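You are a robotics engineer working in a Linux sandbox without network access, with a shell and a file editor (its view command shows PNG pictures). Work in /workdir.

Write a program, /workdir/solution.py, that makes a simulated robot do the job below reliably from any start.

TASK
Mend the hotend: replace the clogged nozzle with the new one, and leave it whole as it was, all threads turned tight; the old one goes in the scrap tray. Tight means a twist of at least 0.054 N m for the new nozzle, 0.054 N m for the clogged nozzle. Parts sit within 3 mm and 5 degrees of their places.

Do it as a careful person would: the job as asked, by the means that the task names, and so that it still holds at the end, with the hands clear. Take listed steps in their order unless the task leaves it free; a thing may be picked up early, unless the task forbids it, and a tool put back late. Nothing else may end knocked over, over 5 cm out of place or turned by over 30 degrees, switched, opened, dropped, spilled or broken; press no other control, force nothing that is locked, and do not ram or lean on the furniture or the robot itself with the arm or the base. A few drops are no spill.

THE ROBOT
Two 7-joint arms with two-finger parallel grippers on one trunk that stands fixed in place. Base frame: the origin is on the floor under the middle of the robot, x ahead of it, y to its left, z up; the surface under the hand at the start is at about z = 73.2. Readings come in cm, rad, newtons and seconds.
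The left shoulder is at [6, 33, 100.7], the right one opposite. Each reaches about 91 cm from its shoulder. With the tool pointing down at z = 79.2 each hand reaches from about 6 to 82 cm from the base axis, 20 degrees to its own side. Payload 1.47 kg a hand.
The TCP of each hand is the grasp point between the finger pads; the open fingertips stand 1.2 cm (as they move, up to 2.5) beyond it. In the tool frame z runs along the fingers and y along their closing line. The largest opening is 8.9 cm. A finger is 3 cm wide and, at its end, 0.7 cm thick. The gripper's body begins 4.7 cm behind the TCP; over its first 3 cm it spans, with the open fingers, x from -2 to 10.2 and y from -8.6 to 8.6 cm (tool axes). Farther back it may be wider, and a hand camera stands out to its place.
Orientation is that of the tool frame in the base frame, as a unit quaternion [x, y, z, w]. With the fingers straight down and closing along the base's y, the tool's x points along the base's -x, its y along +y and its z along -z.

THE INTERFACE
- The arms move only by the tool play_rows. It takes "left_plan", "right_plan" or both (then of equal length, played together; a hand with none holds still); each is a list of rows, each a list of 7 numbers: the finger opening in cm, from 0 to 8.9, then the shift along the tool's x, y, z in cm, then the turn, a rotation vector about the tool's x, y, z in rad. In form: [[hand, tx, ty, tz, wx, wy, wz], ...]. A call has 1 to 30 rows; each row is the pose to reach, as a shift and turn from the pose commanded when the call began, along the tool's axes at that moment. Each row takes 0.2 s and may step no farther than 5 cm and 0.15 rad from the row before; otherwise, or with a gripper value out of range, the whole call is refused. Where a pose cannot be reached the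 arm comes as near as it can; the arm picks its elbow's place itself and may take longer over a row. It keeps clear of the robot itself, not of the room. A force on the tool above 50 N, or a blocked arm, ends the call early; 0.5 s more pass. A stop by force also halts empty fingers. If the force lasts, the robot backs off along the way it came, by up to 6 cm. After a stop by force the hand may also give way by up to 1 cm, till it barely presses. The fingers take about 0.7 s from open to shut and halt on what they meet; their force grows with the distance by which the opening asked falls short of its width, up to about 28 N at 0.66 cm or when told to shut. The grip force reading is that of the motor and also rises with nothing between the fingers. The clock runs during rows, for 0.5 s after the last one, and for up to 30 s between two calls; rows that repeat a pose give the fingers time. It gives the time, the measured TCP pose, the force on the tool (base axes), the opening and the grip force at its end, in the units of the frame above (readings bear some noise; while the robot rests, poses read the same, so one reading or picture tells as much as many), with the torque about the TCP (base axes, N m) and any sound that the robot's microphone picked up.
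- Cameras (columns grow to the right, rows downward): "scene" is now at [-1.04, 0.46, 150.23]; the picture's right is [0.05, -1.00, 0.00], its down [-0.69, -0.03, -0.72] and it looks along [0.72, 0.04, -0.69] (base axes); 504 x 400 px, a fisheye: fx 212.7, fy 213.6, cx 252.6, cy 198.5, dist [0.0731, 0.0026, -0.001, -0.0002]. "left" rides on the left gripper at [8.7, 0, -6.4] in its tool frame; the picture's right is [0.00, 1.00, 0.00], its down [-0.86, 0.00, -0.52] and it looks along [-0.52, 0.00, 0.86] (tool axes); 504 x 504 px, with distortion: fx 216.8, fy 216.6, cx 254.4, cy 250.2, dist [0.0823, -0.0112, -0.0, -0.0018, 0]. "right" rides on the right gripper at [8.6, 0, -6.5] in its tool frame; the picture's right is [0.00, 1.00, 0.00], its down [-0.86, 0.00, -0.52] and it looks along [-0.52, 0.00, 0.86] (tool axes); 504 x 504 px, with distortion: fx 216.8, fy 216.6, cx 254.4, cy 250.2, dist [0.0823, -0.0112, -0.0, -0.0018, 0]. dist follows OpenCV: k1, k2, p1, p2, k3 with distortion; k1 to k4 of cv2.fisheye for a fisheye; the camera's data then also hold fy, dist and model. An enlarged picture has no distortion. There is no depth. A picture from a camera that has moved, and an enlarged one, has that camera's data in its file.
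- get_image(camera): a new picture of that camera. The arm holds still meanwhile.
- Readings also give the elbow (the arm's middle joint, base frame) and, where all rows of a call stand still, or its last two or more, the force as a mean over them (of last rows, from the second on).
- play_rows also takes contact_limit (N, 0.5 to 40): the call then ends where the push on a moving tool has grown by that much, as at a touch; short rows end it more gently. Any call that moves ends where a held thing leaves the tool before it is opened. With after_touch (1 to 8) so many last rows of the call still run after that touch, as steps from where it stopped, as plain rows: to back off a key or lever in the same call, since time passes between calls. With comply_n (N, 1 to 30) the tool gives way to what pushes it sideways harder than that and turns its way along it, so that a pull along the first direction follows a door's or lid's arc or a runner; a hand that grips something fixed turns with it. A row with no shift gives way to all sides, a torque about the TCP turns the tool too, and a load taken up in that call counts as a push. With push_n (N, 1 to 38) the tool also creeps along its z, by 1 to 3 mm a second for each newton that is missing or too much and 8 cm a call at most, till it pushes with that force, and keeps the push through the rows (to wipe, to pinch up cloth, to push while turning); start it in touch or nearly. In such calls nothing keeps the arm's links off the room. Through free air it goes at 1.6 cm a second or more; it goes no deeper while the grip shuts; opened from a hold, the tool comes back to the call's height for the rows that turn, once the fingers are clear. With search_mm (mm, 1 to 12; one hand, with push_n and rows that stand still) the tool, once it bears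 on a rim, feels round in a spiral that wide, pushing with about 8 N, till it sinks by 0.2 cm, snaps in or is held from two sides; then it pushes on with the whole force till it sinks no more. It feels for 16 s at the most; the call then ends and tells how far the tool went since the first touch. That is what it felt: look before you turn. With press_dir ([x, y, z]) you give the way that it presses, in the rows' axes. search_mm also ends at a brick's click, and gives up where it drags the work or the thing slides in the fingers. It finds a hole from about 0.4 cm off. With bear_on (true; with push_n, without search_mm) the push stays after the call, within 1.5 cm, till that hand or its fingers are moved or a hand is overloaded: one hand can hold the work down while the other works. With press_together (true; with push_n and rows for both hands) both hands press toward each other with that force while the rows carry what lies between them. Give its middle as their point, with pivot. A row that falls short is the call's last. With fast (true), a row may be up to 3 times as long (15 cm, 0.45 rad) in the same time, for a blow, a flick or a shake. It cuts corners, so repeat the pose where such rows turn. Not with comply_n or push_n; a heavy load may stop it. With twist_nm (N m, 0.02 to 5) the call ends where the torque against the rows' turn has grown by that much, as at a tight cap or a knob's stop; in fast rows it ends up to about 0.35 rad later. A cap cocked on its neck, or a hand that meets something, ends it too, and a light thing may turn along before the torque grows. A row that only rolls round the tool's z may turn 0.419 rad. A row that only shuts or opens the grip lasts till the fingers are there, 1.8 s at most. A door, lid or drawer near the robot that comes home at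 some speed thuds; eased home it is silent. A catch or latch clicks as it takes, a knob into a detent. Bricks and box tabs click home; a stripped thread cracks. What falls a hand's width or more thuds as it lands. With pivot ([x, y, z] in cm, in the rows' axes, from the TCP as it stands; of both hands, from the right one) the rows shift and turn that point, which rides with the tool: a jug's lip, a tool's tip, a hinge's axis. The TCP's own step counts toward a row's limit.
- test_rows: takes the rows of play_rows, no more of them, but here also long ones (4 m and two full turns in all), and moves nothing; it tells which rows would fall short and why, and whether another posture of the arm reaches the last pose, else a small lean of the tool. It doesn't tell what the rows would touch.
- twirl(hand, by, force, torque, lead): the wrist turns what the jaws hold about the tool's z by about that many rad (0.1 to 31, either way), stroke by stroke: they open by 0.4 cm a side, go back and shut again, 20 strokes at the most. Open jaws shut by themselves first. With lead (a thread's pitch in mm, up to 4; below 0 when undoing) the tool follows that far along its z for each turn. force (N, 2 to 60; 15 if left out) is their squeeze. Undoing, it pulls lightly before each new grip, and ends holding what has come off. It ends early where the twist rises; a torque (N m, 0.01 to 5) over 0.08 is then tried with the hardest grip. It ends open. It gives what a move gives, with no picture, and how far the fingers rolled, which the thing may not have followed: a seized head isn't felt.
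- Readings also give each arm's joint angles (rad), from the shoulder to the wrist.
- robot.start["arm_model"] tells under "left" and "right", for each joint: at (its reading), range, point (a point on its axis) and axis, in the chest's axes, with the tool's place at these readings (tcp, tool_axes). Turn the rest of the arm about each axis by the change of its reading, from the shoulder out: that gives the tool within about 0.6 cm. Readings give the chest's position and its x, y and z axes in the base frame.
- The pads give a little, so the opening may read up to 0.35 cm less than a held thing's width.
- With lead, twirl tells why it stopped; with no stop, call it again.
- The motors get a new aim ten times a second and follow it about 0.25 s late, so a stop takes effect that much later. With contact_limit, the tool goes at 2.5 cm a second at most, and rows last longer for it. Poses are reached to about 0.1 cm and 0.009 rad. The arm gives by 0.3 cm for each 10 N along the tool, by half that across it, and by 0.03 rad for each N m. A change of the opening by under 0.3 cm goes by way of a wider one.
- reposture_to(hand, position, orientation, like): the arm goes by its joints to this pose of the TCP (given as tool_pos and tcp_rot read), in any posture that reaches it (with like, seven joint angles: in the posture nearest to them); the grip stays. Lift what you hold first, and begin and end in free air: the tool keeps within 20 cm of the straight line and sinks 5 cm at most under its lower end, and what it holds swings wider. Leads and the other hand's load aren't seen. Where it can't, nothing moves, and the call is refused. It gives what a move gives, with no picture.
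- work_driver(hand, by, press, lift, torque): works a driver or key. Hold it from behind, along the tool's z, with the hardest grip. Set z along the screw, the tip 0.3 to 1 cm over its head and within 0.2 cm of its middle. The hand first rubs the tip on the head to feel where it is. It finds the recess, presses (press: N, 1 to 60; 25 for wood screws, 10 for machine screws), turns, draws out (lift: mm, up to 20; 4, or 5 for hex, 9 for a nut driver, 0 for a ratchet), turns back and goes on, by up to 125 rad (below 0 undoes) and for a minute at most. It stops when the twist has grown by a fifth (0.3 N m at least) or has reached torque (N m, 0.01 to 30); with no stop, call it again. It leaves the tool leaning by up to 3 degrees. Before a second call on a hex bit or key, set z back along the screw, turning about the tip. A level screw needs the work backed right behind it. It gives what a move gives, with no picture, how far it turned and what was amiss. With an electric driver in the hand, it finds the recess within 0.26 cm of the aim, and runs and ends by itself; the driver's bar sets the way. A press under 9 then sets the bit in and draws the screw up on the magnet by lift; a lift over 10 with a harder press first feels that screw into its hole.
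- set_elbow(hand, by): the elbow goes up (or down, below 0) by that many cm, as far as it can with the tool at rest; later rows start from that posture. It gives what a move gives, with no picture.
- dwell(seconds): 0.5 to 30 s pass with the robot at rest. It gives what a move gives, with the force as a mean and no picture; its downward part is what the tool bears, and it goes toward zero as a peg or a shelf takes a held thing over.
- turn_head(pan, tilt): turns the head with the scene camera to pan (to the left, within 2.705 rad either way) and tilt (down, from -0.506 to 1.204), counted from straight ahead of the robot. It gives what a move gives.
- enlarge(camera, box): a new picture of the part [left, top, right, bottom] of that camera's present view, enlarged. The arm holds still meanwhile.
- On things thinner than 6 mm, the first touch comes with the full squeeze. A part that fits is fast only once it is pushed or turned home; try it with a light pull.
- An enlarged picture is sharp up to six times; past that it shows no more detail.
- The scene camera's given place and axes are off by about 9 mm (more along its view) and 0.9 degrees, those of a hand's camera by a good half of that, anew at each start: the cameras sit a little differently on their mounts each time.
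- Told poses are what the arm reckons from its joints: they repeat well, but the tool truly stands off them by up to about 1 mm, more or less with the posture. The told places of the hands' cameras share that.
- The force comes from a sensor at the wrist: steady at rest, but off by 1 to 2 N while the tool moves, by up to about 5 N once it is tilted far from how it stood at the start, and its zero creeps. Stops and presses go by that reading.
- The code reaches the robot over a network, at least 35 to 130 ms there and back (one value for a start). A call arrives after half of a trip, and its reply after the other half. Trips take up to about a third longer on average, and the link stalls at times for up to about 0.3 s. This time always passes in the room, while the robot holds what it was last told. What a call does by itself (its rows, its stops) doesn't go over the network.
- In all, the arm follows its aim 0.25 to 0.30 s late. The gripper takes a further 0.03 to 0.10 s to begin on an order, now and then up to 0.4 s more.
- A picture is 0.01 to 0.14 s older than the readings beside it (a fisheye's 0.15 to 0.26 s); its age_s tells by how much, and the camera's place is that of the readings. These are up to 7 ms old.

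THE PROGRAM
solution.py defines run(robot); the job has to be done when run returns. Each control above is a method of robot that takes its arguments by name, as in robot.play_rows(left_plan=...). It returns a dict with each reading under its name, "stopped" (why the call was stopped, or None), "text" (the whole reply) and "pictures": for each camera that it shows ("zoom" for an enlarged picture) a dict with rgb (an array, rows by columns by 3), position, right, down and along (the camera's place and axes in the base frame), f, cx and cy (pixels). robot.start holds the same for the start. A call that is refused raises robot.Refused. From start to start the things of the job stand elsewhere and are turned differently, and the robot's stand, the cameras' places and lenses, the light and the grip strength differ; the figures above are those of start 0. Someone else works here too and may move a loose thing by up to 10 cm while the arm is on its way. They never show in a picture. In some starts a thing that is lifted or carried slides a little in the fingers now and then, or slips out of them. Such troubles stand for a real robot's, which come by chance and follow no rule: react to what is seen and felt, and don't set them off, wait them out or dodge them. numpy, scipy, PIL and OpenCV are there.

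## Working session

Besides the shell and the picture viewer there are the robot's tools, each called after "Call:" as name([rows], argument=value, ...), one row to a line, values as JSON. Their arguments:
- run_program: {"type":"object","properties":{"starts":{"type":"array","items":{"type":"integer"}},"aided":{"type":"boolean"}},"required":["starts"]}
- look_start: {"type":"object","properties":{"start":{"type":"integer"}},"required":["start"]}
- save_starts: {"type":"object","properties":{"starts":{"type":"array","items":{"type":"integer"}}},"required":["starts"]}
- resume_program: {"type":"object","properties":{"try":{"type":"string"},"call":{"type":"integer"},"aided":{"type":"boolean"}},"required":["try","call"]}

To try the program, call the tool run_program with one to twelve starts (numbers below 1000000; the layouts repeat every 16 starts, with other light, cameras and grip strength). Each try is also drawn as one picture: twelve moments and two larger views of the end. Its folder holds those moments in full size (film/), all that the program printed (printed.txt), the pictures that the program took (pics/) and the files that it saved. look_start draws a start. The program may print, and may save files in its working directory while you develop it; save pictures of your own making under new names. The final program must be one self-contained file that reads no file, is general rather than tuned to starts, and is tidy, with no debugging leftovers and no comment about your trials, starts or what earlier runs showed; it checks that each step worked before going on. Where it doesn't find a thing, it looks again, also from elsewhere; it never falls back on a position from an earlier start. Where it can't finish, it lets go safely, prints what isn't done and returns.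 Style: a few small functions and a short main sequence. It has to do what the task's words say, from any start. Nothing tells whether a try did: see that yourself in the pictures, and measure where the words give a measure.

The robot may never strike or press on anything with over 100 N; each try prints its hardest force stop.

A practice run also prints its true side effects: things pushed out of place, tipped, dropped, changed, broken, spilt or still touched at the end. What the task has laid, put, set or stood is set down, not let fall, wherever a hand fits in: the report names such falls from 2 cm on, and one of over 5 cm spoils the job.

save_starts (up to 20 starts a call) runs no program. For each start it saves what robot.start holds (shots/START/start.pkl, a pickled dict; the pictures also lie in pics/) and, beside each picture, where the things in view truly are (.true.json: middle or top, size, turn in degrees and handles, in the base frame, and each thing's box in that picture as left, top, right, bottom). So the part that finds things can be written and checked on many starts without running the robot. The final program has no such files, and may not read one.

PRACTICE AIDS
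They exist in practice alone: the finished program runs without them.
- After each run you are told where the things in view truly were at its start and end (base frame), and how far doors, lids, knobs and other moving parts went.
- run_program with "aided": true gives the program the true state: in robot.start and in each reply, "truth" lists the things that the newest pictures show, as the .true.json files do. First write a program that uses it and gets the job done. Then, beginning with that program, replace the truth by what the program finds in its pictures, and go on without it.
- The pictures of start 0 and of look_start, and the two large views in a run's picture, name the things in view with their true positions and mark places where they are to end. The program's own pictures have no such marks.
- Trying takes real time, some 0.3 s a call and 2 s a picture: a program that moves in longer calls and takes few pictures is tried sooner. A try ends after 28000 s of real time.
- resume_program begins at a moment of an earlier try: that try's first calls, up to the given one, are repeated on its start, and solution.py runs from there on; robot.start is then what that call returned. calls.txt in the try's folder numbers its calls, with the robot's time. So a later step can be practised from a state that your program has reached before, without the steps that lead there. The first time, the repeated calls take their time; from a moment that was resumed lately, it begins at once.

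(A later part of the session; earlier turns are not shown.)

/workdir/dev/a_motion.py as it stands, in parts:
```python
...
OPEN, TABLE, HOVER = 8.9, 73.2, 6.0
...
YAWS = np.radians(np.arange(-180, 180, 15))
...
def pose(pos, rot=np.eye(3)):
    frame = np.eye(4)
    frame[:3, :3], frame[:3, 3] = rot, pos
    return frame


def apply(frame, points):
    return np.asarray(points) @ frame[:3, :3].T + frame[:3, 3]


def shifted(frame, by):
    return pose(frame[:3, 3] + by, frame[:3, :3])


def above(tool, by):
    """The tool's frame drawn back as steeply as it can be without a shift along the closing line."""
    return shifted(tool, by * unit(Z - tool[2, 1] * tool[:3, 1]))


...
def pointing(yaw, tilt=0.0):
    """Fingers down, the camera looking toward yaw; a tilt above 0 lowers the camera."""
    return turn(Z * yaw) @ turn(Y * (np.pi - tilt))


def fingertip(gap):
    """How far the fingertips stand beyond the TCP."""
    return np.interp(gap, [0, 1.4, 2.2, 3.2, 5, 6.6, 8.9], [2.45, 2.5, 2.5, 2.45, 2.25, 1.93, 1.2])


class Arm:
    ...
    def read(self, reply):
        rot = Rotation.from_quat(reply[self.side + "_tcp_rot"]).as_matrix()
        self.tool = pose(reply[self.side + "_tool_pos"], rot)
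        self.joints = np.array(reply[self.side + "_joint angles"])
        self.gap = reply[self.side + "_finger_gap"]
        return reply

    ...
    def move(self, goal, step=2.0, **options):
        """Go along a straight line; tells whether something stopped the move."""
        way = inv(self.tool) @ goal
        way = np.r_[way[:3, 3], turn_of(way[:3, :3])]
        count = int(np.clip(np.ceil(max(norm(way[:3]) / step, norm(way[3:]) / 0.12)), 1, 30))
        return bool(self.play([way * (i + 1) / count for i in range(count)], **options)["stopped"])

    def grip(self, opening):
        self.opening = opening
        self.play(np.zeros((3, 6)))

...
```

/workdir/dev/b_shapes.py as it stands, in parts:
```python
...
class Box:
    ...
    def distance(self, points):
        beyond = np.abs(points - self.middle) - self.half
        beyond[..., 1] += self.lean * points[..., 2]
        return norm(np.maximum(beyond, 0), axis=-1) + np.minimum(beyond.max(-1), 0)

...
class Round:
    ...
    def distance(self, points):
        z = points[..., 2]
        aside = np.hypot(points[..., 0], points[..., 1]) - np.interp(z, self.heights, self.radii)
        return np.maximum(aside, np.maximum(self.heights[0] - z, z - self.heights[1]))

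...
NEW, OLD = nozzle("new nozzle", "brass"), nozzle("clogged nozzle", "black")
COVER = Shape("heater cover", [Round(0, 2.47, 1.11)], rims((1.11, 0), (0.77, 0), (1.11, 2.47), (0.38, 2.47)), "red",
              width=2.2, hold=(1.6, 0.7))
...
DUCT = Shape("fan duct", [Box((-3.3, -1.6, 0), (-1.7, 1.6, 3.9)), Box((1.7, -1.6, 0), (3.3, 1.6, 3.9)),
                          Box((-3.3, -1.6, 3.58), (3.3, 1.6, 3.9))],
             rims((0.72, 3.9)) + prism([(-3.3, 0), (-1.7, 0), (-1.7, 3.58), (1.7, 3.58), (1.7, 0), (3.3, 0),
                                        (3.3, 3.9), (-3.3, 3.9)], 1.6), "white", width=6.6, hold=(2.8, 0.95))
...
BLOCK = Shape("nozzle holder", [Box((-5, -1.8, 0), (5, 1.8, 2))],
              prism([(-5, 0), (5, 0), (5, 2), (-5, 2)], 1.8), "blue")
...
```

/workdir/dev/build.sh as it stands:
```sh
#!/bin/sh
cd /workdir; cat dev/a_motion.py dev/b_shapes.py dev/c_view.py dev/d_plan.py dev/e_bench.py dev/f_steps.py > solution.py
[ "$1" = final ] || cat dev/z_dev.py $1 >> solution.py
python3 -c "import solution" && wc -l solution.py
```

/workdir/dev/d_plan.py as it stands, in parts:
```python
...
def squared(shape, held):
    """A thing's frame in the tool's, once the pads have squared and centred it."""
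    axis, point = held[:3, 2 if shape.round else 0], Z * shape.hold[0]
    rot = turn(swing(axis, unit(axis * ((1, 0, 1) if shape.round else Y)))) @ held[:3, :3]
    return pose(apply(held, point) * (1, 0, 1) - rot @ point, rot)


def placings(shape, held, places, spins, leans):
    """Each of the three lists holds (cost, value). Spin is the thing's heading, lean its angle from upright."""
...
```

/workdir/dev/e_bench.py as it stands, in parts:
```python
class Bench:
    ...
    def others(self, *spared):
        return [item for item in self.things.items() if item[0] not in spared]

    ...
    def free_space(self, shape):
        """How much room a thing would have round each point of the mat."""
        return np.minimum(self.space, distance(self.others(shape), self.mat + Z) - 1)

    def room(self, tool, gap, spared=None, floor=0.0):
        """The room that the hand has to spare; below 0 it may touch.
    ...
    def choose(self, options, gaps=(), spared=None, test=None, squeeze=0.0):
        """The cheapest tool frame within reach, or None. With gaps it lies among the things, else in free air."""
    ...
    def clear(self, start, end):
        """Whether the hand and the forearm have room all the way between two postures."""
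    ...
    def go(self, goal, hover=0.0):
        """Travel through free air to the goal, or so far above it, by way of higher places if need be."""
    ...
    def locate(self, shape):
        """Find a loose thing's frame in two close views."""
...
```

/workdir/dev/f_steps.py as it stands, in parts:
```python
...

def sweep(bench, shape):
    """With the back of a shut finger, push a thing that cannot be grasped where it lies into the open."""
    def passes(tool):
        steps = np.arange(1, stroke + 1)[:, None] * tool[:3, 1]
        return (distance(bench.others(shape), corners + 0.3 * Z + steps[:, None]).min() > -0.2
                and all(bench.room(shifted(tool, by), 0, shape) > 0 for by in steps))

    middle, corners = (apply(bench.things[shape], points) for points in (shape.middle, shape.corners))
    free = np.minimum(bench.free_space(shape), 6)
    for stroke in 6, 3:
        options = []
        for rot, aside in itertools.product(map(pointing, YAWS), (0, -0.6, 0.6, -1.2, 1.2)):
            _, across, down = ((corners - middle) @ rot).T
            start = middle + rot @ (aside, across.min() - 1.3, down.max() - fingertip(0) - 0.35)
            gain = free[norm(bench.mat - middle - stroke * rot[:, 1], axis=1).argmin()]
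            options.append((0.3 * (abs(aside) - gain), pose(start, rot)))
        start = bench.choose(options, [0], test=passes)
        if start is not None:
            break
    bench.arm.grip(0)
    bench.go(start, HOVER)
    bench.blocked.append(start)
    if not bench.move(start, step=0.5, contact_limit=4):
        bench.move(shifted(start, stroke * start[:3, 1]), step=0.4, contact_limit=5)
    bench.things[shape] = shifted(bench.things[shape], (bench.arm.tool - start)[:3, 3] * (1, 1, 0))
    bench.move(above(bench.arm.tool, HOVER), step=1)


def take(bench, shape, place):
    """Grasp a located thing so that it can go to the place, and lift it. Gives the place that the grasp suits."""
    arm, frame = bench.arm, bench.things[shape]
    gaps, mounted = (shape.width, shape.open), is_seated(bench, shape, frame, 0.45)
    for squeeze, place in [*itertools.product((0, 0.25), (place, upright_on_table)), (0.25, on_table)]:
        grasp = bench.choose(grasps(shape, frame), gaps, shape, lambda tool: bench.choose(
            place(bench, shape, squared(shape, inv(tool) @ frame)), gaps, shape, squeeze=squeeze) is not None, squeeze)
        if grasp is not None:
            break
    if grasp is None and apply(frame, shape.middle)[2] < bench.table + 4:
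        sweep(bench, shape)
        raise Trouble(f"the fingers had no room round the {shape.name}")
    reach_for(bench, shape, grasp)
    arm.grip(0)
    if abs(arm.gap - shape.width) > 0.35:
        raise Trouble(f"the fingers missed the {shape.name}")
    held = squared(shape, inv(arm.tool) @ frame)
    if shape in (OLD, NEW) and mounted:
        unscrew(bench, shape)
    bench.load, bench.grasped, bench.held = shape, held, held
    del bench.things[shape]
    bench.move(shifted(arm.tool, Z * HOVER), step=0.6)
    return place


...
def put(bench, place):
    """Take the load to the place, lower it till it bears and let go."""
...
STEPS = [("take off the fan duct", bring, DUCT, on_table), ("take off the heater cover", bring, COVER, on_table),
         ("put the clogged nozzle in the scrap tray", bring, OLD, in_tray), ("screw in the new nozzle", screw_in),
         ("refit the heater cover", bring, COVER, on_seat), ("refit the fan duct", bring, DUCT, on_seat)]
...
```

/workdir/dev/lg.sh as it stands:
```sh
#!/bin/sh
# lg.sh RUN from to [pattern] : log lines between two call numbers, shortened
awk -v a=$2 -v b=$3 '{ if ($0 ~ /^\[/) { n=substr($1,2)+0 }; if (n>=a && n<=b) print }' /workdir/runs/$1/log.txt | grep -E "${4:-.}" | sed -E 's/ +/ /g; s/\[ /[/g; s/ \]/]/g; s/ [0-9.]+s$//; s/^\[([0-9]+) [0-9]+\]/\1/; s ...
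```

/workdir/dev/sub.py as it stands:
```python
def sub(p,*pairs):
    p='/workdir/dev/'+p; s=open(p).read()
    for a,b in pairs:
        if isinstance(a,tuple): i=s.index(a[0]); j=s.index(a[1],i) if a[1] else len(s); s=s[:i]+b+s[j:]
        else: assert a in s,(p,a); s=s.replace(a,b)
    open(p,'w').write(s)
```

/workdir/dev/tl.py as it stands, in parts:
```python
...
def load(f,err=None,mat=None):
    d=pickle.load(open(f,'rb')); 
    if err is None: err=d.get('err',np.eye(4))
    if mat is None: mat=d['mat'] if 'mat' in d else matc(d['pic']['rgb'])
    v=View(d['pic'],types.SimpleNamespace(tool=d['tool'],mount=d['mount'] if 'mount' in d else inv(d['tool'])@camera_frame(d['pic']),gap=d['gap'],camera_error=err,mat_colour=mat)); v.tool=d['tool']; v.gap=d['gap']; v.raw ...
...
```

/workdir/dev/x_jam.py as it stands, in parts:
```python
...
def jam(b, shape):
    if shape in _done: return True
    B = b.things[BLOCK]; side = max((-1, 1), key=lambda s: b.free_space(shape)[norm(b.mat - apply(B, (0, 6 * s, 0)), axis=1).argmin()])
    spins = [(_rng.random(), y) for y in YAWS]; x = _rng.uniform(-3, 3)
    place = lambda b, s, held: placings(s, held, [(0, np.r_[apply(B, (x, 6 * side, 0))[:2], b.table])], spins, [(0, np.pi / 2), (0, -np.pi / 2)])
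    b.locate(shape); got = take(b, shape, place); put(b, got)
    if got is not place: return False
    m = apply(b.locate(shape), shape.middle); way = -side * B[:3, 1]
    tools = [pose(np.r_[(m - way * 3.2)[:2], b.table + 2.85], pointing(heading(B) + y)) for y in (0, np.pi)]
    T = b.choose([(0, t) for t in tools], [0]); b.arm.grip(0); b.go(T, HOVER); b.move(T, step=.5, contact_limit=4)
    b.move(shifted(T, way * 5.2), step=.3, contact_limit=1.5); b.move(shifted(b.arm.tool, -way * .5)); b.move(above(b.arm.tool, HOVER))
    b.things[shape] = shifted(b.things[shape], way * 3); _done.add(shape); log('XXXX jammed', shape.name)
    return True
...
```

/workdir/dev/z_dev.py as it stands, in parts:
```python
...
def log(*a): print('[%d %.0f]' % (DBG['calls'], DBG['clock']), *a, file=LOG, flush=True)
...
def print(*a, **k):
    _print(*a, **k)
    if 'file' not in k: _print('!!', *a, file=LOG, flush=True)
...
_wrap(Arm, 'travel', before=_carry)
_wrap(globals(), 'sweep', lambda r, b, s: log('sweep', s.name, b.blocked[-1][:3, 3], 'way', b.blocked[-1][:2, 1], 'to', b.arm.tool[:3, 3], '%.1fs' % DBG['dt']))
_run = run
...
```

```bash
cd /workdir; grep -n "XXXX" runs/038_start*/log.txt; n=$(grep XXXX runs/038_start0/log.txt | head -1 | sed -E 's/^\[([0-9]+).*/\1/'); dev/lg.sh 038_start0 $n $((n+75)) 'reach|stopped|fit|!!|XX' | head -60; cat dev/b_shapes.py
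```

```text
runs/038_start0/log.txt:60:[176 414] XXXX jammed new nozzle
runs/038_start5/log.txt:65:[179 444] XXXX jammed new nozzle
runs/038_start7/log.txt:64:[179 448] XXXX jammed new nozzle
176 XXXX jammed NEW
183 fit NEW v [40, 41] merit 0.61 at [39.06 -8.62 73.97] axis [-0.96 0.27 0.] hd -106 shift [-0.4 -1.55 0.] err [-0.03 -0.04 0.07] 90
183 reach NEW [37.56 -8.19 76.24] yaw -16 tilt 10 room -0.01
187 fit NEW v [42] merit 0.69 at [39.06 -8.67 73.97] axis [-0.96 0.3 0.] hd -107 shift [0.01 -0.01 0.] err [-0.01 -0.05 0.07] 90
!! Setback: the fingers met something on the way to the NEW.
198 fit NEW v [43, 44] merit 0.62 at [39.04 -8.71 73.94] axis [-0.95 0.3 0.] hd -107 shift [-0.01 -0.05 -0.03] err [-0.03 -0.09 0.04] 90
198 reach NEW [37.35 -8.18 76.33] yaw 163 tilt -20 room -0.04
202 fit NEW v [45] merit 0.59 at [39.04 -8.62 73.94] axis [-0.96 0.28 0.] hd -106 shift [-0.01 0.06 0.] err [-0.04 -0.03 0.04] 90
!! Setback: the fingers met something on the way to the NEW.
213 fit NEW v [46, 47] merit 0.62 at [39.04 -8.7 74.07] axis [-0.95 0.3 -0.04] hd -101 shift [0. 0.02 0.07] err [-0.03 -0.07 0.1] 90
213 reach NEW [36.95 -8.04 76.4] yaw -18 tilt 30 room -0.17
217 fit NEW v [48] merit 0.62 at [38.95 -8.66 74.07] axis [-0.96 0.29 -0.04] hd -101 shift [-0.09 0.02 0.] err [-0.12 -0.05 0.1] 90
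!! Setback: the fingers met something on the way to the NEW.
228 fit NEW v [49, 50] merit 0.64 at [39.02 -8.68 74.01] axis [-0.96 0.28 -0.04] hd -101 shift [-0.03 -0.03 -0.07] err [-0.06 -0.1 0.03] 90
228 reach NEW [37.71 -8.31 76.07] yaw 164 tilt 0 room 0.05
232 fit NEW v [51] merit 0.67 at [39.01 -8.66 74.01] axis [-0.96 0.29 -0.04] hd -101 shift [-0.01 0.04 0.] err [-0.07 -0.06 0.03] 90
!! Setback: the fingers met something on the way to the NEW.
243 fit NEW v [52, 53] merit 0.59 at [39.05 -8.7 74.05] axis [-0.95 0.31 -0.04] hd -102 shift [0.04 0.03 0.04] err [-0.02 -0.07 0.07] 90
243 reach NEW [37.81 -8.3 76.01] yaw -18 tilt -10 room -0.03
247 fit NEW v [54] merit 0.67 at [39.03 -8.67 74.05] axis [-0.96 0.28 -0.04] hd -101 shift [-0.03 -0.01 0.] err [-0.05 -0.07 0.07] 90
!! Setback: the fingers met something on the way to the NEW.


# Shapes of the things, each in its own frame with z up from the middle of its foot.

def grid(low, high, step):
    axes = [np.linspace(a, b, int(np.ceil((b - a) / step)) + 1) for a, b in zip(low, high)]
    return np.stack(np.meshgrid(*axes, indexing="ij"), axis=-1).reshape(-1, 3)


def ring(radius, z):
    angles = np.linspace(0, 2 * np.pi, 36, endpoint=False)
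    return np.c_[radius * np.cos(angles), radius * np.sin(angles), np.full(36, z)]


def loop(points):
    return list(zip(points, np.roll(points, 1, axis=0)))


def prism(outline, half_width):
    """The edges of a prism that has this outline in x and z."""
    front, back = (np.insert(np.array(outline, float), 1, y, axis=1) for y in (-half_width, half_width))
    return loop(front) + loop(back) + list(zip(front, back))


class Box:
    """With lean, its sides in y lean inward by that much for each cm of height."""

    def __init__(self, low, high, lean=0.0):
        self.middle, self.half, self.lean = np.add(high, low) / 2, np.abs(np.subtract(high, low)) / 2, lean
        self.corners = self.middle + self.half * list(itertools.product((-1, 1), repeat=3))
        self.corners[:, 1] -= lean * self.corners[:, 2] * np.sign(self.corners[:, 1])

    def distance(self, points):
        beyond = np.abs(points - self.middle) - self.half
        beyond[..., 1] += self.lean * points[..., 2]
        return norm(np.maximum(beyond, 0), axis=-1) + np.minimum(beyond.max(-1), 0)

    def lines(self, eye):
        return []


class Round:
    def __init__(self, bottom, top, radius, top_radius=None):
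        self.heights, self.radii = np.array([bottom, top]), np.array([radius, top_radius or radius])
        self.corners = np.vstack([ring(r, z) for r, z in zip(self.radii, self.heights)])

    def distance(self, points):
        z = points[..., 2]
        aside = np.hypot(points[..., 0], points[..., 1]) - np.interp(z, self.heights, self.radii)
        return np.maximum(aside, np.maximum(self.heights[0] - z, z - self.heights[1]))

    def lines(self, eye):
        radius = self.radii[0] + np.diff(self.radii)[0] / np.diff(self.heights)[0] * (eye[2] - self.heights[0])
        spread = np.arccos(np.clip(radius / np.hypot(*eye[:2]), -1, 1))
        return [[(r * np.cos(a), r * np.sin(a), z) for r, z in zip(self.radii, self.heights)]
                for a in np.arctan2(eye[1], eye[0]) + np.array([-spread, spread])]


class Shape:
    """Solid parts, the lines that show on them, and swatches: (colour, points, weight).

    A weight below 0 says that the colour is not to be seen at those points. A thing to be grasped has a width
    between the fingers and a hold: (height of the grip, how far past it the fingertips reach).
    """

    def __init__(self, name, parts, lines=(), colour=None, swatches=(), width=None, hold=None):
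        self.name, self.parts, self.lines, self.width, self.hold = name, parts, list(lines), width, hold
        self.open = width and min(width + 1.8, OPEN)
        self.round = isinstance(parts[0], Round)
        self.corners = np.vstack([part.corners for part in parts])
        self.bounds = Box(self.corners.min(0), self.corners.max(0))
        self.middle, self.size = self.bounds.middle, 2 * self.bounds.half.max()
        self.swatches = list(swatches)
        if colour:
            dice, reach = np.random.default_rng(0), self.size * 0.15
            inside = np.vstack([dice.dirichlet(np.full(len(c), 1 / len(c)), 50 // len(parts)) @ c
                                for c in (part.corners for part in parts)])
            around = dice.uniform(-1, 1, (2000, 3)) * (self.bounds.half + 2 * reach) + self.middle
            around = around[abs(self.distance(around) / reach - 1) < 0.6][:40]
            self.swatches = [(colour, inside, 1), (colour, around, -0.6), ("mat", around, 0.6)]

    def distance(self, points):
        away = self.bounds.distance(points)
        near = away < 2 + self.size / 5
        away[near] = np.min([part.distance(points[near]) for part in self.parts], axis=0)
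        return away

    def turned_like(self, frame, model):
        """Of the frames in which the shape looks the same, the one that is turned most like the model."""
        spins = np.radians(np.arange(0, 360, 0.5 if self.round else 180))
        return min((frame @ pose(np.zeros(3), turn(Z * by)) for by in spins), key=lambda other: apart(other, model)[1])

    def edges(self, eye):
        """Evenly spaced points on the edges, with the edges' directions."""
        lines = np.array([line for part in self.parts for line in part.lines(eye)] + self.lines, float)
        spans = lines[:, 1] - lines[:, 0]
        lengths = norm(spans, axis=1)
        ends = np.cumsum(lengths)
        places = (np.arange(400) + 0.5) / 400 * ends[-1]
        index = np.searchsorted(ends, places)
        return lines[index, 1] - unit(spans[index]) * (ends[index] - places)[:, None], unit(spans[index])


def rims(*circles):
    return [line for radius, z in circles for line in loop(ring(radius, z))]


def nozzle(name, colour):
    parts = [Round(0, 0.22, 0.19, 0.29), Round(0.22, 1.58, 0.29), Round(1.58, 2.54, 0.67), Round(2.54, 3.06, 0.3),
             Round(3.06, 3.5, 0.3, 0.06)]
    lines = rims((0.19, 0), (0.67, 1.58), (0.67, 2.54), (0.06, 3.5))
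    return Shape(name, parts, lines, colour, width=1.4, hold=(2.07, 0.35))


def tray_outline(z):
    return np.array([(x * (5.1 + 0.9 * np.cos(a)), y * (3.6 + 0.9 * np.sin(a)), z)
                     for x, y in ((1, 1), (-1, 1), (-1, -1), (1, -1)) for a in np.linspace(0, np.pi / 2, 4)[::x * y]])


def leaflet_face(xs, zs):
    return np.array([(x, 0.566 * z - 15, z) for x, z in itertools.product(xs, zs)])


NEW, OLD = nozzle("new nozzle", "brass"), nozzle("clogged nozzle", "black")
COVER = Shape("heater cover", [Round(0, 2.47, 1.11)], rims((1.11, 0), (0.77, 0), (1.11, 2.47), (0.38, 2.47)), "red",
              width=2.2, hold=(1.6, 0.7))
COVER_MARKS = Shape("groove and holes", COVER.parts, rims((1.11, 2.2), (0.77, 0), (0.41, 2.47)))
DUCT = Shape("fan duct", [Box((-3.3, -1.6, 0), (-1.7, 1.6, 3.9)), Box((1.7, -1.6, 0), (3.3, 1.6, 3.9)),
                          Box((-3.3, -1.6, 3.58), (3.3, 1.6, 3.9))],
             rims((0.72, 3.9)) + prism([(-3.3, 0), (-1.7, 0), (-1.7, 3.58), (1.7, 3.58), (1.7, 0), (3.3, 0),
                                        (3.3, 3.9), (-3.3, 3.9)], 1.6), "white", width=6.6, hold=(2.8, 0.95))
HOTEND = Shape("hotend", [Box((-6, -5, 0), (6, 5, 0.5)), Box((-8.6, -1.2, 0), (8.6, 1.2, 0.6)),
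                          Box((-5.2, -1.8, 0), (5.2, 1.8, 3.6)), Box((-3.6, -2.3, 0), (3.6, 2.3, 5.6)),
                          Box((-1.9, -3.1, 0), (1.9, 3.1, 5)), Box((-2.7, -0.2, 0), (2.7, 0.2, 6.4)),
                          Round(5.6, 6.55, 1.1), Round(6.55, 7.75, 0.75)],
               swatches=[("teal", grid((-3.3, -2.1, 3.5), (3.3, 2.1, 5.5), 1.5), 1), ("mat", ring(11, 0), 1),
                         ("bright", grid((-3, -1.3, 9.5), (3, 1.3, 9.5), 1), 1),
                         ("mat", grid((-5.5, -4.5, 0.5), (5.5, 4.5, 0.5), 2), -1)])
BLOCK = Shape("nozzle holder", [Box((-5, -1.8, 0), (5, 1.8, 2))],
              prism([(-5, 0), (5, 0), (5, 2), (-5, 2)], 1.8), "blue")
TRAY = Shape("scrap tray", [Box((-6, -4.5, 0), (6, 4.5, 0.4)),
                            Box((-5.6, -4.5, 0), (-6, 4.5, 2.8)), Box((-6, -4.1, 0), (6, -4.5, 2.8)),
                            Box((5.6, -4.5, 0), (6, 4.5, 2.8)), Box((-6, 4.1, 0), (6, 4.5, 2.8))],
             loop(tray_outline(2.8)) + loop(tray_outline(0)),
             swatches=[("red", grid((-5.4, -3.9, 2.5), (5.4, 3.9, 2.5), 1.5), 1),
                       ("red", tray_outline(2.5) * [1.15, 1.2, 1], -1)])
LEAFLET = Shape("leaflet", [Box((-21, -15, 0), (21, 15, 26.5), lean=0.566)],
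                loop(leaflet_face((-21, 21), (0, 26.5))[[0, 1, 3, 2]]),
                swatches=[("white", leaflet_face(range(-20, 21, 5), range(1, 26, 6)), 1),
                          ("white", leaflet_face(range(-20, 21, 2), [1.2]), 1),
                          ("white", leaflet_face((-20.3, 20.3), range(1, 26, 2)), 1),
                          ("white", leaflet_face((-23, -21.8, 21.8, 23), range(0, 26, 2)), -1),
                          ("mat", grid((-21, -16.2, 0), (21, -16.2, 0), 2), 1)])
IDLE_HAND = Shape("other hand", [Box((-8, -10, -35), (11, 10, 3))])
BACK = Shape("space behind the leaflet", [Box((-50, 10, -20), (50, 80, 100))])
SEAT_HEIGHTS = {DUCT: 5.6, COVER: 6.55, OLD: 6.2, NEW: 6.2}
# How far over its seat a nozzle rests on its thread before it is turned in.
THREAD = 0.3
# The push that seats a part, and the rims that it has to pass: (height over its seat, play).
FITS = {DUCT: (14, [(0.6, 0.08)]), COVER: (5, [(2.2, 0.1), (1.1, 0.05)]), NEW: (3, [(1.5, 0.12)])}


@functools.lru_cache(maxsize=None)
def hand(gap):
    """The hand in the tool's frame, and points on it with the room that each is to have."""
    g, tip = gap / 2, fingertip(gap)
    parts = [Box((-2.8, -4.8, -16), (2.8, 4.8, -4.7)), Box((-5.5, -1.6, -13), (-2, 1.6, -7.5)),
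             Box((7.4, -1.3, -9), (10.2, 1.3, -4.5)), Box((3, -0.5, -12), (7.4, 0.5, -8)),
             Box((-5, -5, -28), (5, 5, -15))]
    for s in (-1, 1):
        parts += [Box((-1.5, g * s, tip - 3.3), (1.5, (g + 0.75) * s, tip)),
                  Box((-1.5, g * s, tip - 6), (1.5, (g + 2.2) * s, tip - 3.3)),
                  Box((-1.5, g * s, -8), (1.5, min(g + 5.2, 8.6) * s, tip - 6))]
    points = np.vstack([grid(p.corners[0], p.corners[-1], max(0.5, p.half.max() / 2.5)) for p in parts])
    return Shape("hand", parts[5:]), points, 0.08 + 0.08 * (tip - points[:, 2])
```

```bash
cd /workdir; sed -n 183,192p runs/038_start0/calls.txt | cut -c1-330; ls runs/038_start0/pics | sed -n 38,48p; python3 - <<'E'
import pickle,numpy as np
np.set_printoptions(suppress=True,precision=2)
d=pickle.load(open('runs/038_start0/v042.pkl','rb'))
for k,v in d['things'].items(): print(k, v[:3,3], np.degrees(np.arctan2(v[1,0],v[0,0])).round(1))
for t in d['truth']: print(t['name'], t.get('centre'), t.get('turn'), t.get('size'))
from PIL import Image
Image.fromarray(d['pic']['rgb']).save('/tmp/a.png')
E
```

```text
183 421.7 s enlarge
184 433.1 s play_rows
185 439.5 s reposture_to
186 440.6 s dwell
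187 440.7 s enlarge
188 443.9 s play_rows
189 445.1 s play_rows
190 446.5 s play_rows
191 448.0 s play_rows
192 449.6 s play_rows
075_zoom.png
079_zoom.json
079_zoom.png
082_zoom.json
082_zoom.png
087_zoom.json
087_zoom.png
096_zoom.json
096_zoom.png
109_zoom.json
109_zoom.png
hotend [58.99 -2.5  73.27] -0.0
leaflet [ 64.93 -39.24  73.2 ] -178.5
other hand [ 45.01 -21.08 128.02] 180.0
space behind the leaflet [ 64.3  -38.71  73.2 ] -180.0
nozzle holder [39.88 -3.6  73.27] 0.0
scrap tray [74.35 -1.48 73.17] 31.7
fan duct [41.99  8.91 73.23] -0.1
heater cover [59.05 11.05 73.26] -0.1
clogged nozzle [73.71 -2.03 74.39] 28.4
new nozzle [39.06 -8.62 73.97] -105.9
new nozzle [37.4, -8.1, 73.9] None [1.4, 1.4, 3.5]
heater cover [59.0, 11.1, 74.4] None [2.2, 2.2, 2.5]
fan duct [41.9, 8.9, 75.1] None [6.6, 3.2, 3.9]
scrap None None [11.4, 8.4]
hotend leaflet [65.7, -33.2, 86.5] None [42.0, 19.3, 26.5]
scrap tray [74.3, -1.4, 74.6] None [12.0, 9.0, 2.8]
```

View /tmp/a.png

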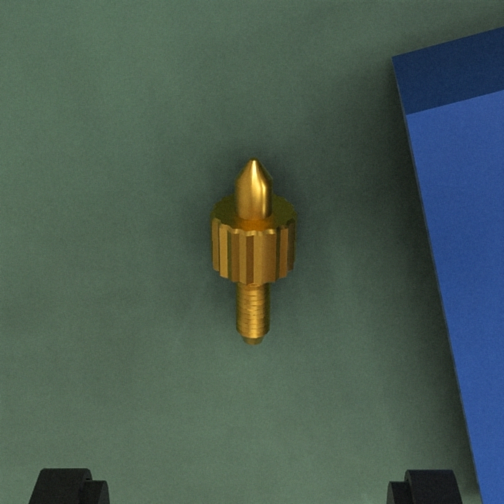

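```bash
cd /workdir; python3 - <<'E'
exec(open('dev/sub.py').read())
sub('f_steps.py',
("""    bench.blocked.append(start)
    if not bench.move(start, step=0.5, contact_limit=4):
        bench.move(shifted(start, stroke * start[:3, 1]), step=0.4, contact_limit=5)
""","""    if not bench.move(start, step=0.5, contact_limit=4):
        bench.move(shifted(start, stroke * start[:3, 1]), step=0.4, contact_limit=5)
        bench.blocked.clear()
    bench.blocked.append(start)
"""),
("""    if grasp is None and apply(frame, shape.middle)[2] < bench.table + 4:""",
"""    if (grasp is None or len(bench.blocked) > 1) and apply(frame, shape.middle)[2] < bench.table + 4:"""),
("""    held = squared(shape, inv(arm.tool) @ frame)
    if shape in""","""    bench.blocked.clear()
    held = squared(shape, inv(arm.tool) @ frame)
    if shape in"""))
E
sed -i '/jam, COVER/d' dev/x_jam.py; cat dev/sub.py; sed -n '/^def take/,/^def unscrew/p' dev/f_steps.py
```

```text
def sub(p,*pairs):
    p='/workdir/dev/'+p; s=open(p).read()
    for a,b in pairs:
        if isinstance(a,tuple): i=s.index(a[0]); j=s.index(a[1],i) if a[1] else len(s); s=s[:i]+b+s[j:]
        else: assert a in s,(p,a); s=s.replace(a,b)
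    open(p,'w').write(s)
def take(bench, shape, place):
    """Grasp a located thing so that it can go to the place, and lift it. Gives the place that the grasp suits."""
    arm, frame = bench.arm, bench.things[shape]
    gaps, mounted = (shape.width, shape.open), is_seated(bench, shape, frame, 0.45)
    for squeeze, place in [*itertools.product((0, 0.25), (place, upright_on_table)), (0.25, on_table)]:
        grasp = bench.choose(grasps(shape, frame), gaps, shape, lambda tool: bench.choose(
            place(bench, shape, squared(shape, inv(tool) @ frame)), gaps, shape, squeeze=squeeze) is not None, squeeze)
        if grasp is not None:
            break
    if (grasp is None or len(bench.blocked) > 1) and apply(frame, shape.middle)[2] < bench.table + 4:
        sweep(bench, shape)
        raise Trouble(f"the fingers had no room round the {shape.name}")
    reach_for(bench, shape, grasp)
    arm.grip(0)
    if abs(arm.gap - shape.width) > 0.35:
        raise Trouble(f"the fingers missed the {shape.name}")
    bench.blocked.clear()
    held = squared(shape, inv(arm.tool) @ frame)
    if shape in (OLD, NEW) and mounted:
        unscrew(bench, shape)
    bench.load, bench.grasped, bench.held = shape, held, held
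    del bench.things[shape]
    bench.move(shifted(arm.tool, Z * HOVER), step=0.6)
    return place


def unscrew(bench, shape):
```

```bash
cd /workdir; python3 - <<'E'
exec(open('dev/sub.py').read())
sub('f_steps.py',
(("def sweep(", "def take("), '''def plan_sweep(bench, shape):
    """The tool's frame and stroke for pushing a thing on the table into the open with the back of a shut finger."""
    def passes(tool):
        steps = np.arange(1, stroke + 1)[:, None] * tool[:3, 1]
        return (distance(bench.others(shape), corners + 0.3 * Z + steps[:, None]).min() > -0.2
                and all(bench.room(shifted(tool, by), 0, shape) > 0 for by in steps))

    middle, corners = (apply(bench.things[shape], points) for points in (shape.middle, shape.corners))
    free = np.minimum(bench.free_space(shape), 6)
    for stroke in (6, 3) if middle[2] < bench.table + 4 else ():
        options = []
        for rot, aside in itertools.product(map(pointing, YAWS), (0, -0.6, 0.6, -1.2, 1.2)):
            _, across, down = ((corners - middle) @ rot).T
            start = middle + rot @ (aside, across.min() - 1.3, down.max() - fingertip(0) - 0.35)
            gain = free[norm(bench.mat - middle - stroke * rot[:, 1], axis=1).argmin()]
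            options.append((0.3 * (abs(aside) - gain), pose(start, rot)))
        start = bench.choose(options, [0], test=passes)
        if start is not None:
            return start, stroke
    return None


def sweep(bench, shape, start, stroke):
    bench.arm.grip(0)
    bench.go(start, HOVER)
    if not bench.move(start, step=0.5, contact_limit=4):
        bench.move(shifted(start, stroke * start[:3, 1]), step=0.4, contact_limit=5)
        bench.blocked.clear()
    bench.blocked.append(start)
    bench.things[shape] = shifted(bench.things[shape], (bench.arm.tool - start)[:3, 3] * (1, 1, 0))
    bench.move(above(bench.arm.tool, HOVER), step=1)


'''),
("""    if (grasp is None or len(bench.blocked) > 1) and apply(frame, shape.middle)[2] < bench.table + 4:
        sweep(bench, shape)
""","""    push = (grasp is None or len(bench.blocked) > 1) and plan_sweep(bench, shape)
    if push:
        sweep(bench, shape, *push)
"""))
sub('z_dev.py', ("lambda r, b, s: log('sweep'", "lambda r, b, s, *a: log('sweep'"))
sub('x_jam.py', ("contact_limit=1.5", "contact_limit=2.5"))
E
dev/build.sh dev/x_jam.py
```

```text
1262 solution.py
```

Call:
run_program(starts=[0,5,7,9], aided=true)

```text
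start 0: the program ran to its end; ended at 1071 s after 552 calls; force stops 0; side effects: none; picture: runs/039_start0/film.png
truly, at the start (base frame, cm): new nozzle middle [47.7, -7.2, 73.9], turned 66.0 degrees; heater cover middle [59.0, -2.5, 81.0], turned -180.0 degrees; fan duct middle [59.0, -2.5, 80.8], turned -180.0 degrees; clogged nozzle middle [59.0, -2.5, 81.2], turned -180.0 degrees; scrap top [74.3, -1.4, 73.6], turned -148.0 degrees; hotend leaflet middle [65.7, -33.2, 86.5], turned -178.0 degrees
truly, at the end (base frame, cm): new nozzle middle [40.3, 2.5, 73.9], turned -84.0 degrees; heater cover middle [54.0, 11.0, 74.4], turned -180.0 degrees; fan duct middle [42.0, 9.0, 75.1], turned -180.0 degrees; clogged nozzle middle [72.9, -0.7, 74.3], turned -151.0 degrees; scrap top [74.3, -1.4, 73.6], turned -148.0 degrees; scrap tray middle [74.3, -1.4, 74.6], turned -148.0 degrees; hotend leaflet middle [65.7, -33.2, 86.5], turned -178.0 degrees
Setback: there is no room for the hand within its reach.
Setback: there is no room for the hand within its reach.
Setback: there is no room for the hand within its reach.
Setback: there is no room for the hand within its reach.
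Setback: there is no room for the hand within its reach.
Setback: there is no room for the hand within its reach.
Setback: there is no room for the hand within its reach.
Setback: there is no room for the hand within its reach.
Setback: there is no room for the hand within its reach.
Setback: there is no room for the hand within its reach.
Setback: there is no room for the hand within its reach.
Setback: there is no room for the hand within its reach.
Stopped: there is no room for the hand within its reach. Not done: jam; screw in the new nozzle; refit the heater cover; refit the fan duct.

start 5: the program ran to its end; ended at 1058 s after 546 calls; force stops 0; side effects: none; picture: runs/039_start5/film.png
truly, at the start (base frame, cm): new nozzle middle [46.5, -8.6, 74.9], turned 13.0 degrees; heater cover middle [59.0, 2.5, 81.0], turned -180.0 degrees; fan duct middle [59.0, 2.5, 80.8], turned -180.0 degrees; clogged nozzle middle [59.0, 2.5, 81.2], turned 180.0 degrees; scrap top [75.3, 0.1, 73.6], turned -162.0 degrees; hotend leaflet middle [57.5, -26.2, 86.5], turned 170.0 degrees; scrap tray middle [75.3, 0.1, 74.6], turned -162.0 degrees
truly, at the end (base frame, cm): new nozzle middle [40.5, 7.4, 73.9], turned 14.0 degrees; heater cover middle [73.9, 15.0, 74.4], turned 179.0 degrees; fan duct middle [42.0, 14.0, 75.1], turned -180.0 degrees; clogged nozzle middle [73.2, 1.2, 74.3], turned -148.0 degrees; scrap top [75.3, 0.1, 73.6], turned -162.0 degrees; scrap tray middle [75.3, 0.1, 74.6], turned -162.0 degrees; hotend leaflet middle [57.5, -26.2, 86.5], turned 170.0 degrees; terminal plug middle [98.2, 1.7, 75.0], turned 180.0 degrees
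Setback: there is no room for the hand within its reach.
Setback: there is no room for the hand within its reach.
Setback: there is no room for the hand within its reach.
Setback: there is no room for the hand within its reach.
Setback: there is no room for the hand within its reach.
Setback: there is no room for the hand within its reach.
Setback: there is no room for the hand within its reach.
Setback: there is no room for the hand within its reach.
Setback: there is no room for the hand within its reach.
Setback: there is no room for the hand within its reach.
Setback: there is no room for the hand within its reach.
Setback: there is no room for the hand within its reach.
Stopped: there is no room for the hand within its reach. Not done: jam; screw in the new nozzle; refit the heater cover; refit the fan duct.

start 7: the program ran to its end; ended at 708 s after 290 calls; force stops 0; side effects: none; picture: runs/039_start7/film.png
truly, at the start (base frame, cm): new nozzle middle [53.2, 14.9, 74.9], turned -121.0 degrees; heater cover middle [59.0, 2.5, 81.0], turned -180.0 degrees; fan duct middle [59.0, 2.5, 80.8], turned -180.0 degrees; clogged nozzle middle [59.0, 2.5, 81.2], turned 180.0 degrees; scrap top [72.3, 10.3, 73.6], turned -147.0 degrees; hotend leaflet middle [63.7, -18.7, 86.5], turned -176.0 degrees
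truly, at the end (base frame, cm): new nozzle middle [59.0, 2.5, 81.2], turned 159.0 degrees; heater cover middle [59.0, 2.5, 81.0], turned 164.0 degrees; fan duct middle [59.0, 2.5, 80.8], turned -180.0 degrees; clogged nozzle middle [72.1, 9.0, 75.3], turned -152.0 degrees; scrap top [72.3, 10.3, 73.6], turned -147.0 degrees; hotend leaflet middle [63.7, -18.7, 86.5], turned -176.0 degrees; scrap tray middle [72.3, 10.3, 74.6], turned -147.0 degrees; terminal plug middle [98.2, 1.7, 75.0], turned 180.0 degrees
The hotend is mended.

start 9: the program ran to its end; ended at 747 s after 298 calls; force stops 0; side effects: none; picture: runs/039_start9/film.png
truly, at the start (base frame, cm): new nozzle middle [50.9, 2.1, 75.3], turned -98.0 degrees; heater cover middle [59.0, 2.5, 81.0], turned -180.0 degrees; fan duct middle [59.0, 2.5, 80.8], turned -180.0 degrees; clogged nozzle middle [59.0, 2.5, 81.2], turned -180.0 degrees; scrap top [79.5, 0.0, 73.6], turned -167.0 degrees; hotend leaflet middle [58.6, -20.4, 86.5], turned -173.0 degrees
truly, at the end (base frame, cm): new nozzle middle [59.0, 2.5, 81.2], turned 100.0 degrees; heater cover middle [59.0, 2.5, 81.0], turned -179.0 degrees; fan duct middle [59.0, 2.5, 80.8], turned 180.0 degrees; clogged nozzle middle [76.9, 0.2, 74.3], turned -150.0 degrees; scrap top [79.5, 0.0, 73.6], turned -167.0 degrees; hotend leaflet middle [58.6, -20.4, 86.5], turned -173.0 degrees; scrap tray middle [79.5, 0.0, 74.6], turned -167.0 degrees; terminal plug middle [98.2, 1.7, 75.0], turned -180.0 degrees
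The hotend is mended.
```

```bash
cd /workdir; grep -E "sweep|XXXX|!!" runs/039_start7/log.txt runs/039_start9/log.txt | cut -c1-200; cat > dev/x_jam.py <<'E'
_rng = np.random.default_rng(int(time.time() * 1000) % 2**31); _done = set()
def jam(b, shape):
    if shape in _done: return True
    B = b.things[BLOCK]; side = max((-1, 1), key=lambda s: b.free_space(shape)[norm(b.mat - apply(B, (0, 6 * s, 0)), axis=1).argmin()])
    spins = [(_rng.random(), y) for y in YAWS]; x = _rng.uniform(-3, 3)
    place = lambda b, s, held: placings(s, held, [(0, np.r_[apply(B, (x, 6 * side, 0))[:2], b.table])], spins, [(0, np.pi / 2), (0, -np.pi / 2)])
    b.locate(shape); got = take(b, shape, place); put(b, got)
    if got is not place: return False
    _done.add(shape)
    m = apply(b.locate(shape), shape.middle); way = -side * B[:3, 1]
    C = apply(b.things[shape], shape.corners); opts = []
    for yaw in YAWS:
        rot = pointing(yaw)
        if rot[:, 1] @ way > 0.8:
            _, across, down = ((C - m) @ rot).T
            opts.append((-rot[:, 1] @ way, pose(m + rot @ (0, across.min() - 1.3, down.max() - fingertip(0) - 0.35), rot)))
    T = b.choose(opts, [0])
    if T is None: log('XXXX no jam'); return True
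    b.arm.grip(0); b.go(T, HOVER); b.move(T, step=.5, contact_limit=4)
    b.move(shifted(T, T[:3, 1] * 5.2), step=.3, contact_limit=2.5); b.move(shifted(b.arm.tool, -way * .5)); b.move(above(b.arm.tool, HOVER))
    b.things[shape] = shifted(b.things[shape], way * 3); log('XXXX jammed', shape.name)
    return True
def fake(b, shape):
    b.blocked += [pose((0, 0, 0))] * 2
    return True
STEPS[5:5] = [('fake', fake, DUCT)]
STEPS[4:4] = [('fake', fake, COVER)]
STEPS[3:3] = [('jam', jam, NEW)]
E
dev/build.sh dev/x_jam.py
```

```text
runs/039_start7/log.txt:[179 422] XXXX jammed new nozzle
runs/039_start7/log.txt:!! The hotend is mended.
runs/039_start9/log.txt:[177 454] XXXX jammed new nozzle
runs/039_start9/log.txt:!! The hotend is mended.
1274 solution.py
```

Call:
run_program(starts=[0,5,9,12], aided=true)

```text
start 0: the program ran to its end; ended at 745 s after 298 calls; force stops 0; side effects: none; picture: runs/040_start0/film.png
truly, at the start (base frame, cm): new nozzle middle [47.7, -7.2, 73.9], turned 66.0 degrees; heater cover middle [59.0, -2.5, 81.0], turned -180.0 degrees; fan duct middle [59.0, -2.5, 80.8], turned -180.0 degrees; clogged nozzle middle [59.0, -2.5, 81.2], turned -180.0 degrees; scrap top [74.3, -1.4, 73.6], turned -148.0 degrees; hotend leaflet middle [65.7, -33.2, 86.5], turned -178.0 degrees
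truly, at the end (base frame, cm): new nozzle middle [59.0, -2.5, 81.2], turned 42.0 degrees; heater cover middle [59.0, -2.5, 81.0], turned -168.0 degrees; fan duct middle [59.0, -2.5, 80.8], turned 180.0 degrees; clogged nozzle middle [72.8, -0.1, 74.3], turned 28.0 degrees; scrap top [74.3, -1.4, 73.6], turned -148.0 degrees; scrap tray middle [74.3, -1.4, 74.6], turned -148.0 degrees; hotend leaflet middle [65.7, -33.2, 86.5], turned -178.0 degrees; terminal plug middle [98.2, -3.3, 75.0], turned -180.0 degrees
Setback: the fingers had no room round the heater cover.
The hotend is mended.

start 5: the program ran to its end; ended at 749 s after 302 calls; force stops 0; side effects: none; picture: runs/040_start5/film.png
truly, at the start (base frame, cm): new nozzle middle [46.5, -8.6, 74.9], turned 13.0 degrees; heater cover middle [59.0, 2.5, 81.0], turned -180.0 degrees; fan duct middle [59.0, 2.5, 80.8], turned -180.0 degrees; clogged nozzle middle [59.0, 2.5, 81.2], turned 180.0 degrees; scrap top [75.3, 0.1, 73.6], turned -162.0 degrees; hotend leaflet middle [57.5, -26.2, 86.5], turned 170.0 degrees; scrap tray middle [75.3, 0.1, 74.6], turned -162.0 degrees
truly, at the end (base frame, cm): new nozzle middle [59.0, 2.5, 81.2], turned 36.0 degrees; heater cover middle [59.0, 2.5, 81.0], turned 180.0 degrees; fan duct middle [59.0, 2.5, 80.8], turned -180.0 degrees; clogged nozzle middle [73.5, 1.0, 74.3], turned 23.0 degrees; scrap top [75.3, 0.1, 73.6], turned -162.0 degrees; scrap tray middle [75.3, 0.1, 74.6], turned -162.0 degrees; hotend leaflet middle [57.5, -26.2, 86.5], turned 170.0 degrees; terminal plug middle [98.2, 1.7, 75.0], turned 180.0 degrees
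Setback: the fingers had no room round the heater cover.
The hotend is mended.

start 9: the program ran to its end; ended at 801 s after 307 calls; force stops 0; side effects: none; picture: runs/040_start9/film.png
truly, at the start (base frame, cm): new nozzle middle [50.9, 2.1, 75.3], turned -98.0 degrees; heater cover middle [59.0, 2.5, 81.0], turned -180.0 degrees; fan duct middle [59.0, 2.5, 80.8], turned -180.0 degrees; clogged nozzle middle [59.0, 2.5, 81.2], turned -180.0 degrees; scrap top [79.5, 0.0, 73.6], turned -167.0 degrees; hotend leaflet middle [58.6, -20.4, 86.5], turned -173.0 degrees
truly, at the end (base frame, cm): new nozzle middle [59.0, 2.5, 81.2], turned 53.0 degrees; heater cover middle [59.0, 2.5, 81.0], turned -170.0 degrees; fan duct middle [59.0, 2.5, 80.8], turned -180.0 degrees; clogged nozzle middle [77.5, -0.1, 74.3], turned -159.0 degrees; scrap top [79.5, 0.0, 73.6], turned -167.0 degrees; hotend leaflet middle [58.6, -20.4, 86.5], turned -173.0 degrees; scrap tray middle [79.5, 0.0, 74.6], turned -167.0 degrees; terminal plug middle [98.2, 1.7, 75.0], turned -180.0 degrees
Setback: the fingers had no room round the heater cover.
Setback: the fingers had no room round the heater cover.
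The hotend is mended.

start 12: the program ran to its end; ended at 762 s after 295 calls; force stops 0; side effects: none; picture: runs/040_start12/film.png
truly, at the start (base frame, cm): new nozzle middle [70.6, 10.4, 74.9], turned 133.0 degrees; heater cover middle [59.0, 2.5, 81.0], turned -180.0 degrees; fan duct middle [59.0, 2.5, 80.8], turned -180.0 degrees; clogged nozzle middle [59.0, 2.5, 81.2], turned -180.0 degrees; scrap top [71.3, -11.4, 73.6], turned -174.0 degrees; hotend leaflet middle [67.6, -28.5, 86.5], turned -180.0 degrees
truly, at the end (base frame, cm): new nozzle middle [59.0, 2.5, 81.2], turned 134.0 degrees; heater cover middle [59.0, 2.5, 81.0], turned 179.0 degrees; fan duct middle [59.0, 2.5, 80.8], turned -180.0 degrees; clogged nozzle middle [67.5, -10.5, 74.3], turned -92.0 degrees; scrap top [71.3, -11.4, 73.6], turned -174.0 degrees; scrap tray middle [71.3, -11.4, 74.6], turned -174.0 degrees; hotend leaflet middle [67.6, -28.5, 86.5], turned -180.0 degrees
Setback: the fingers had no room round the heater cover.
The hotend is mended.
```

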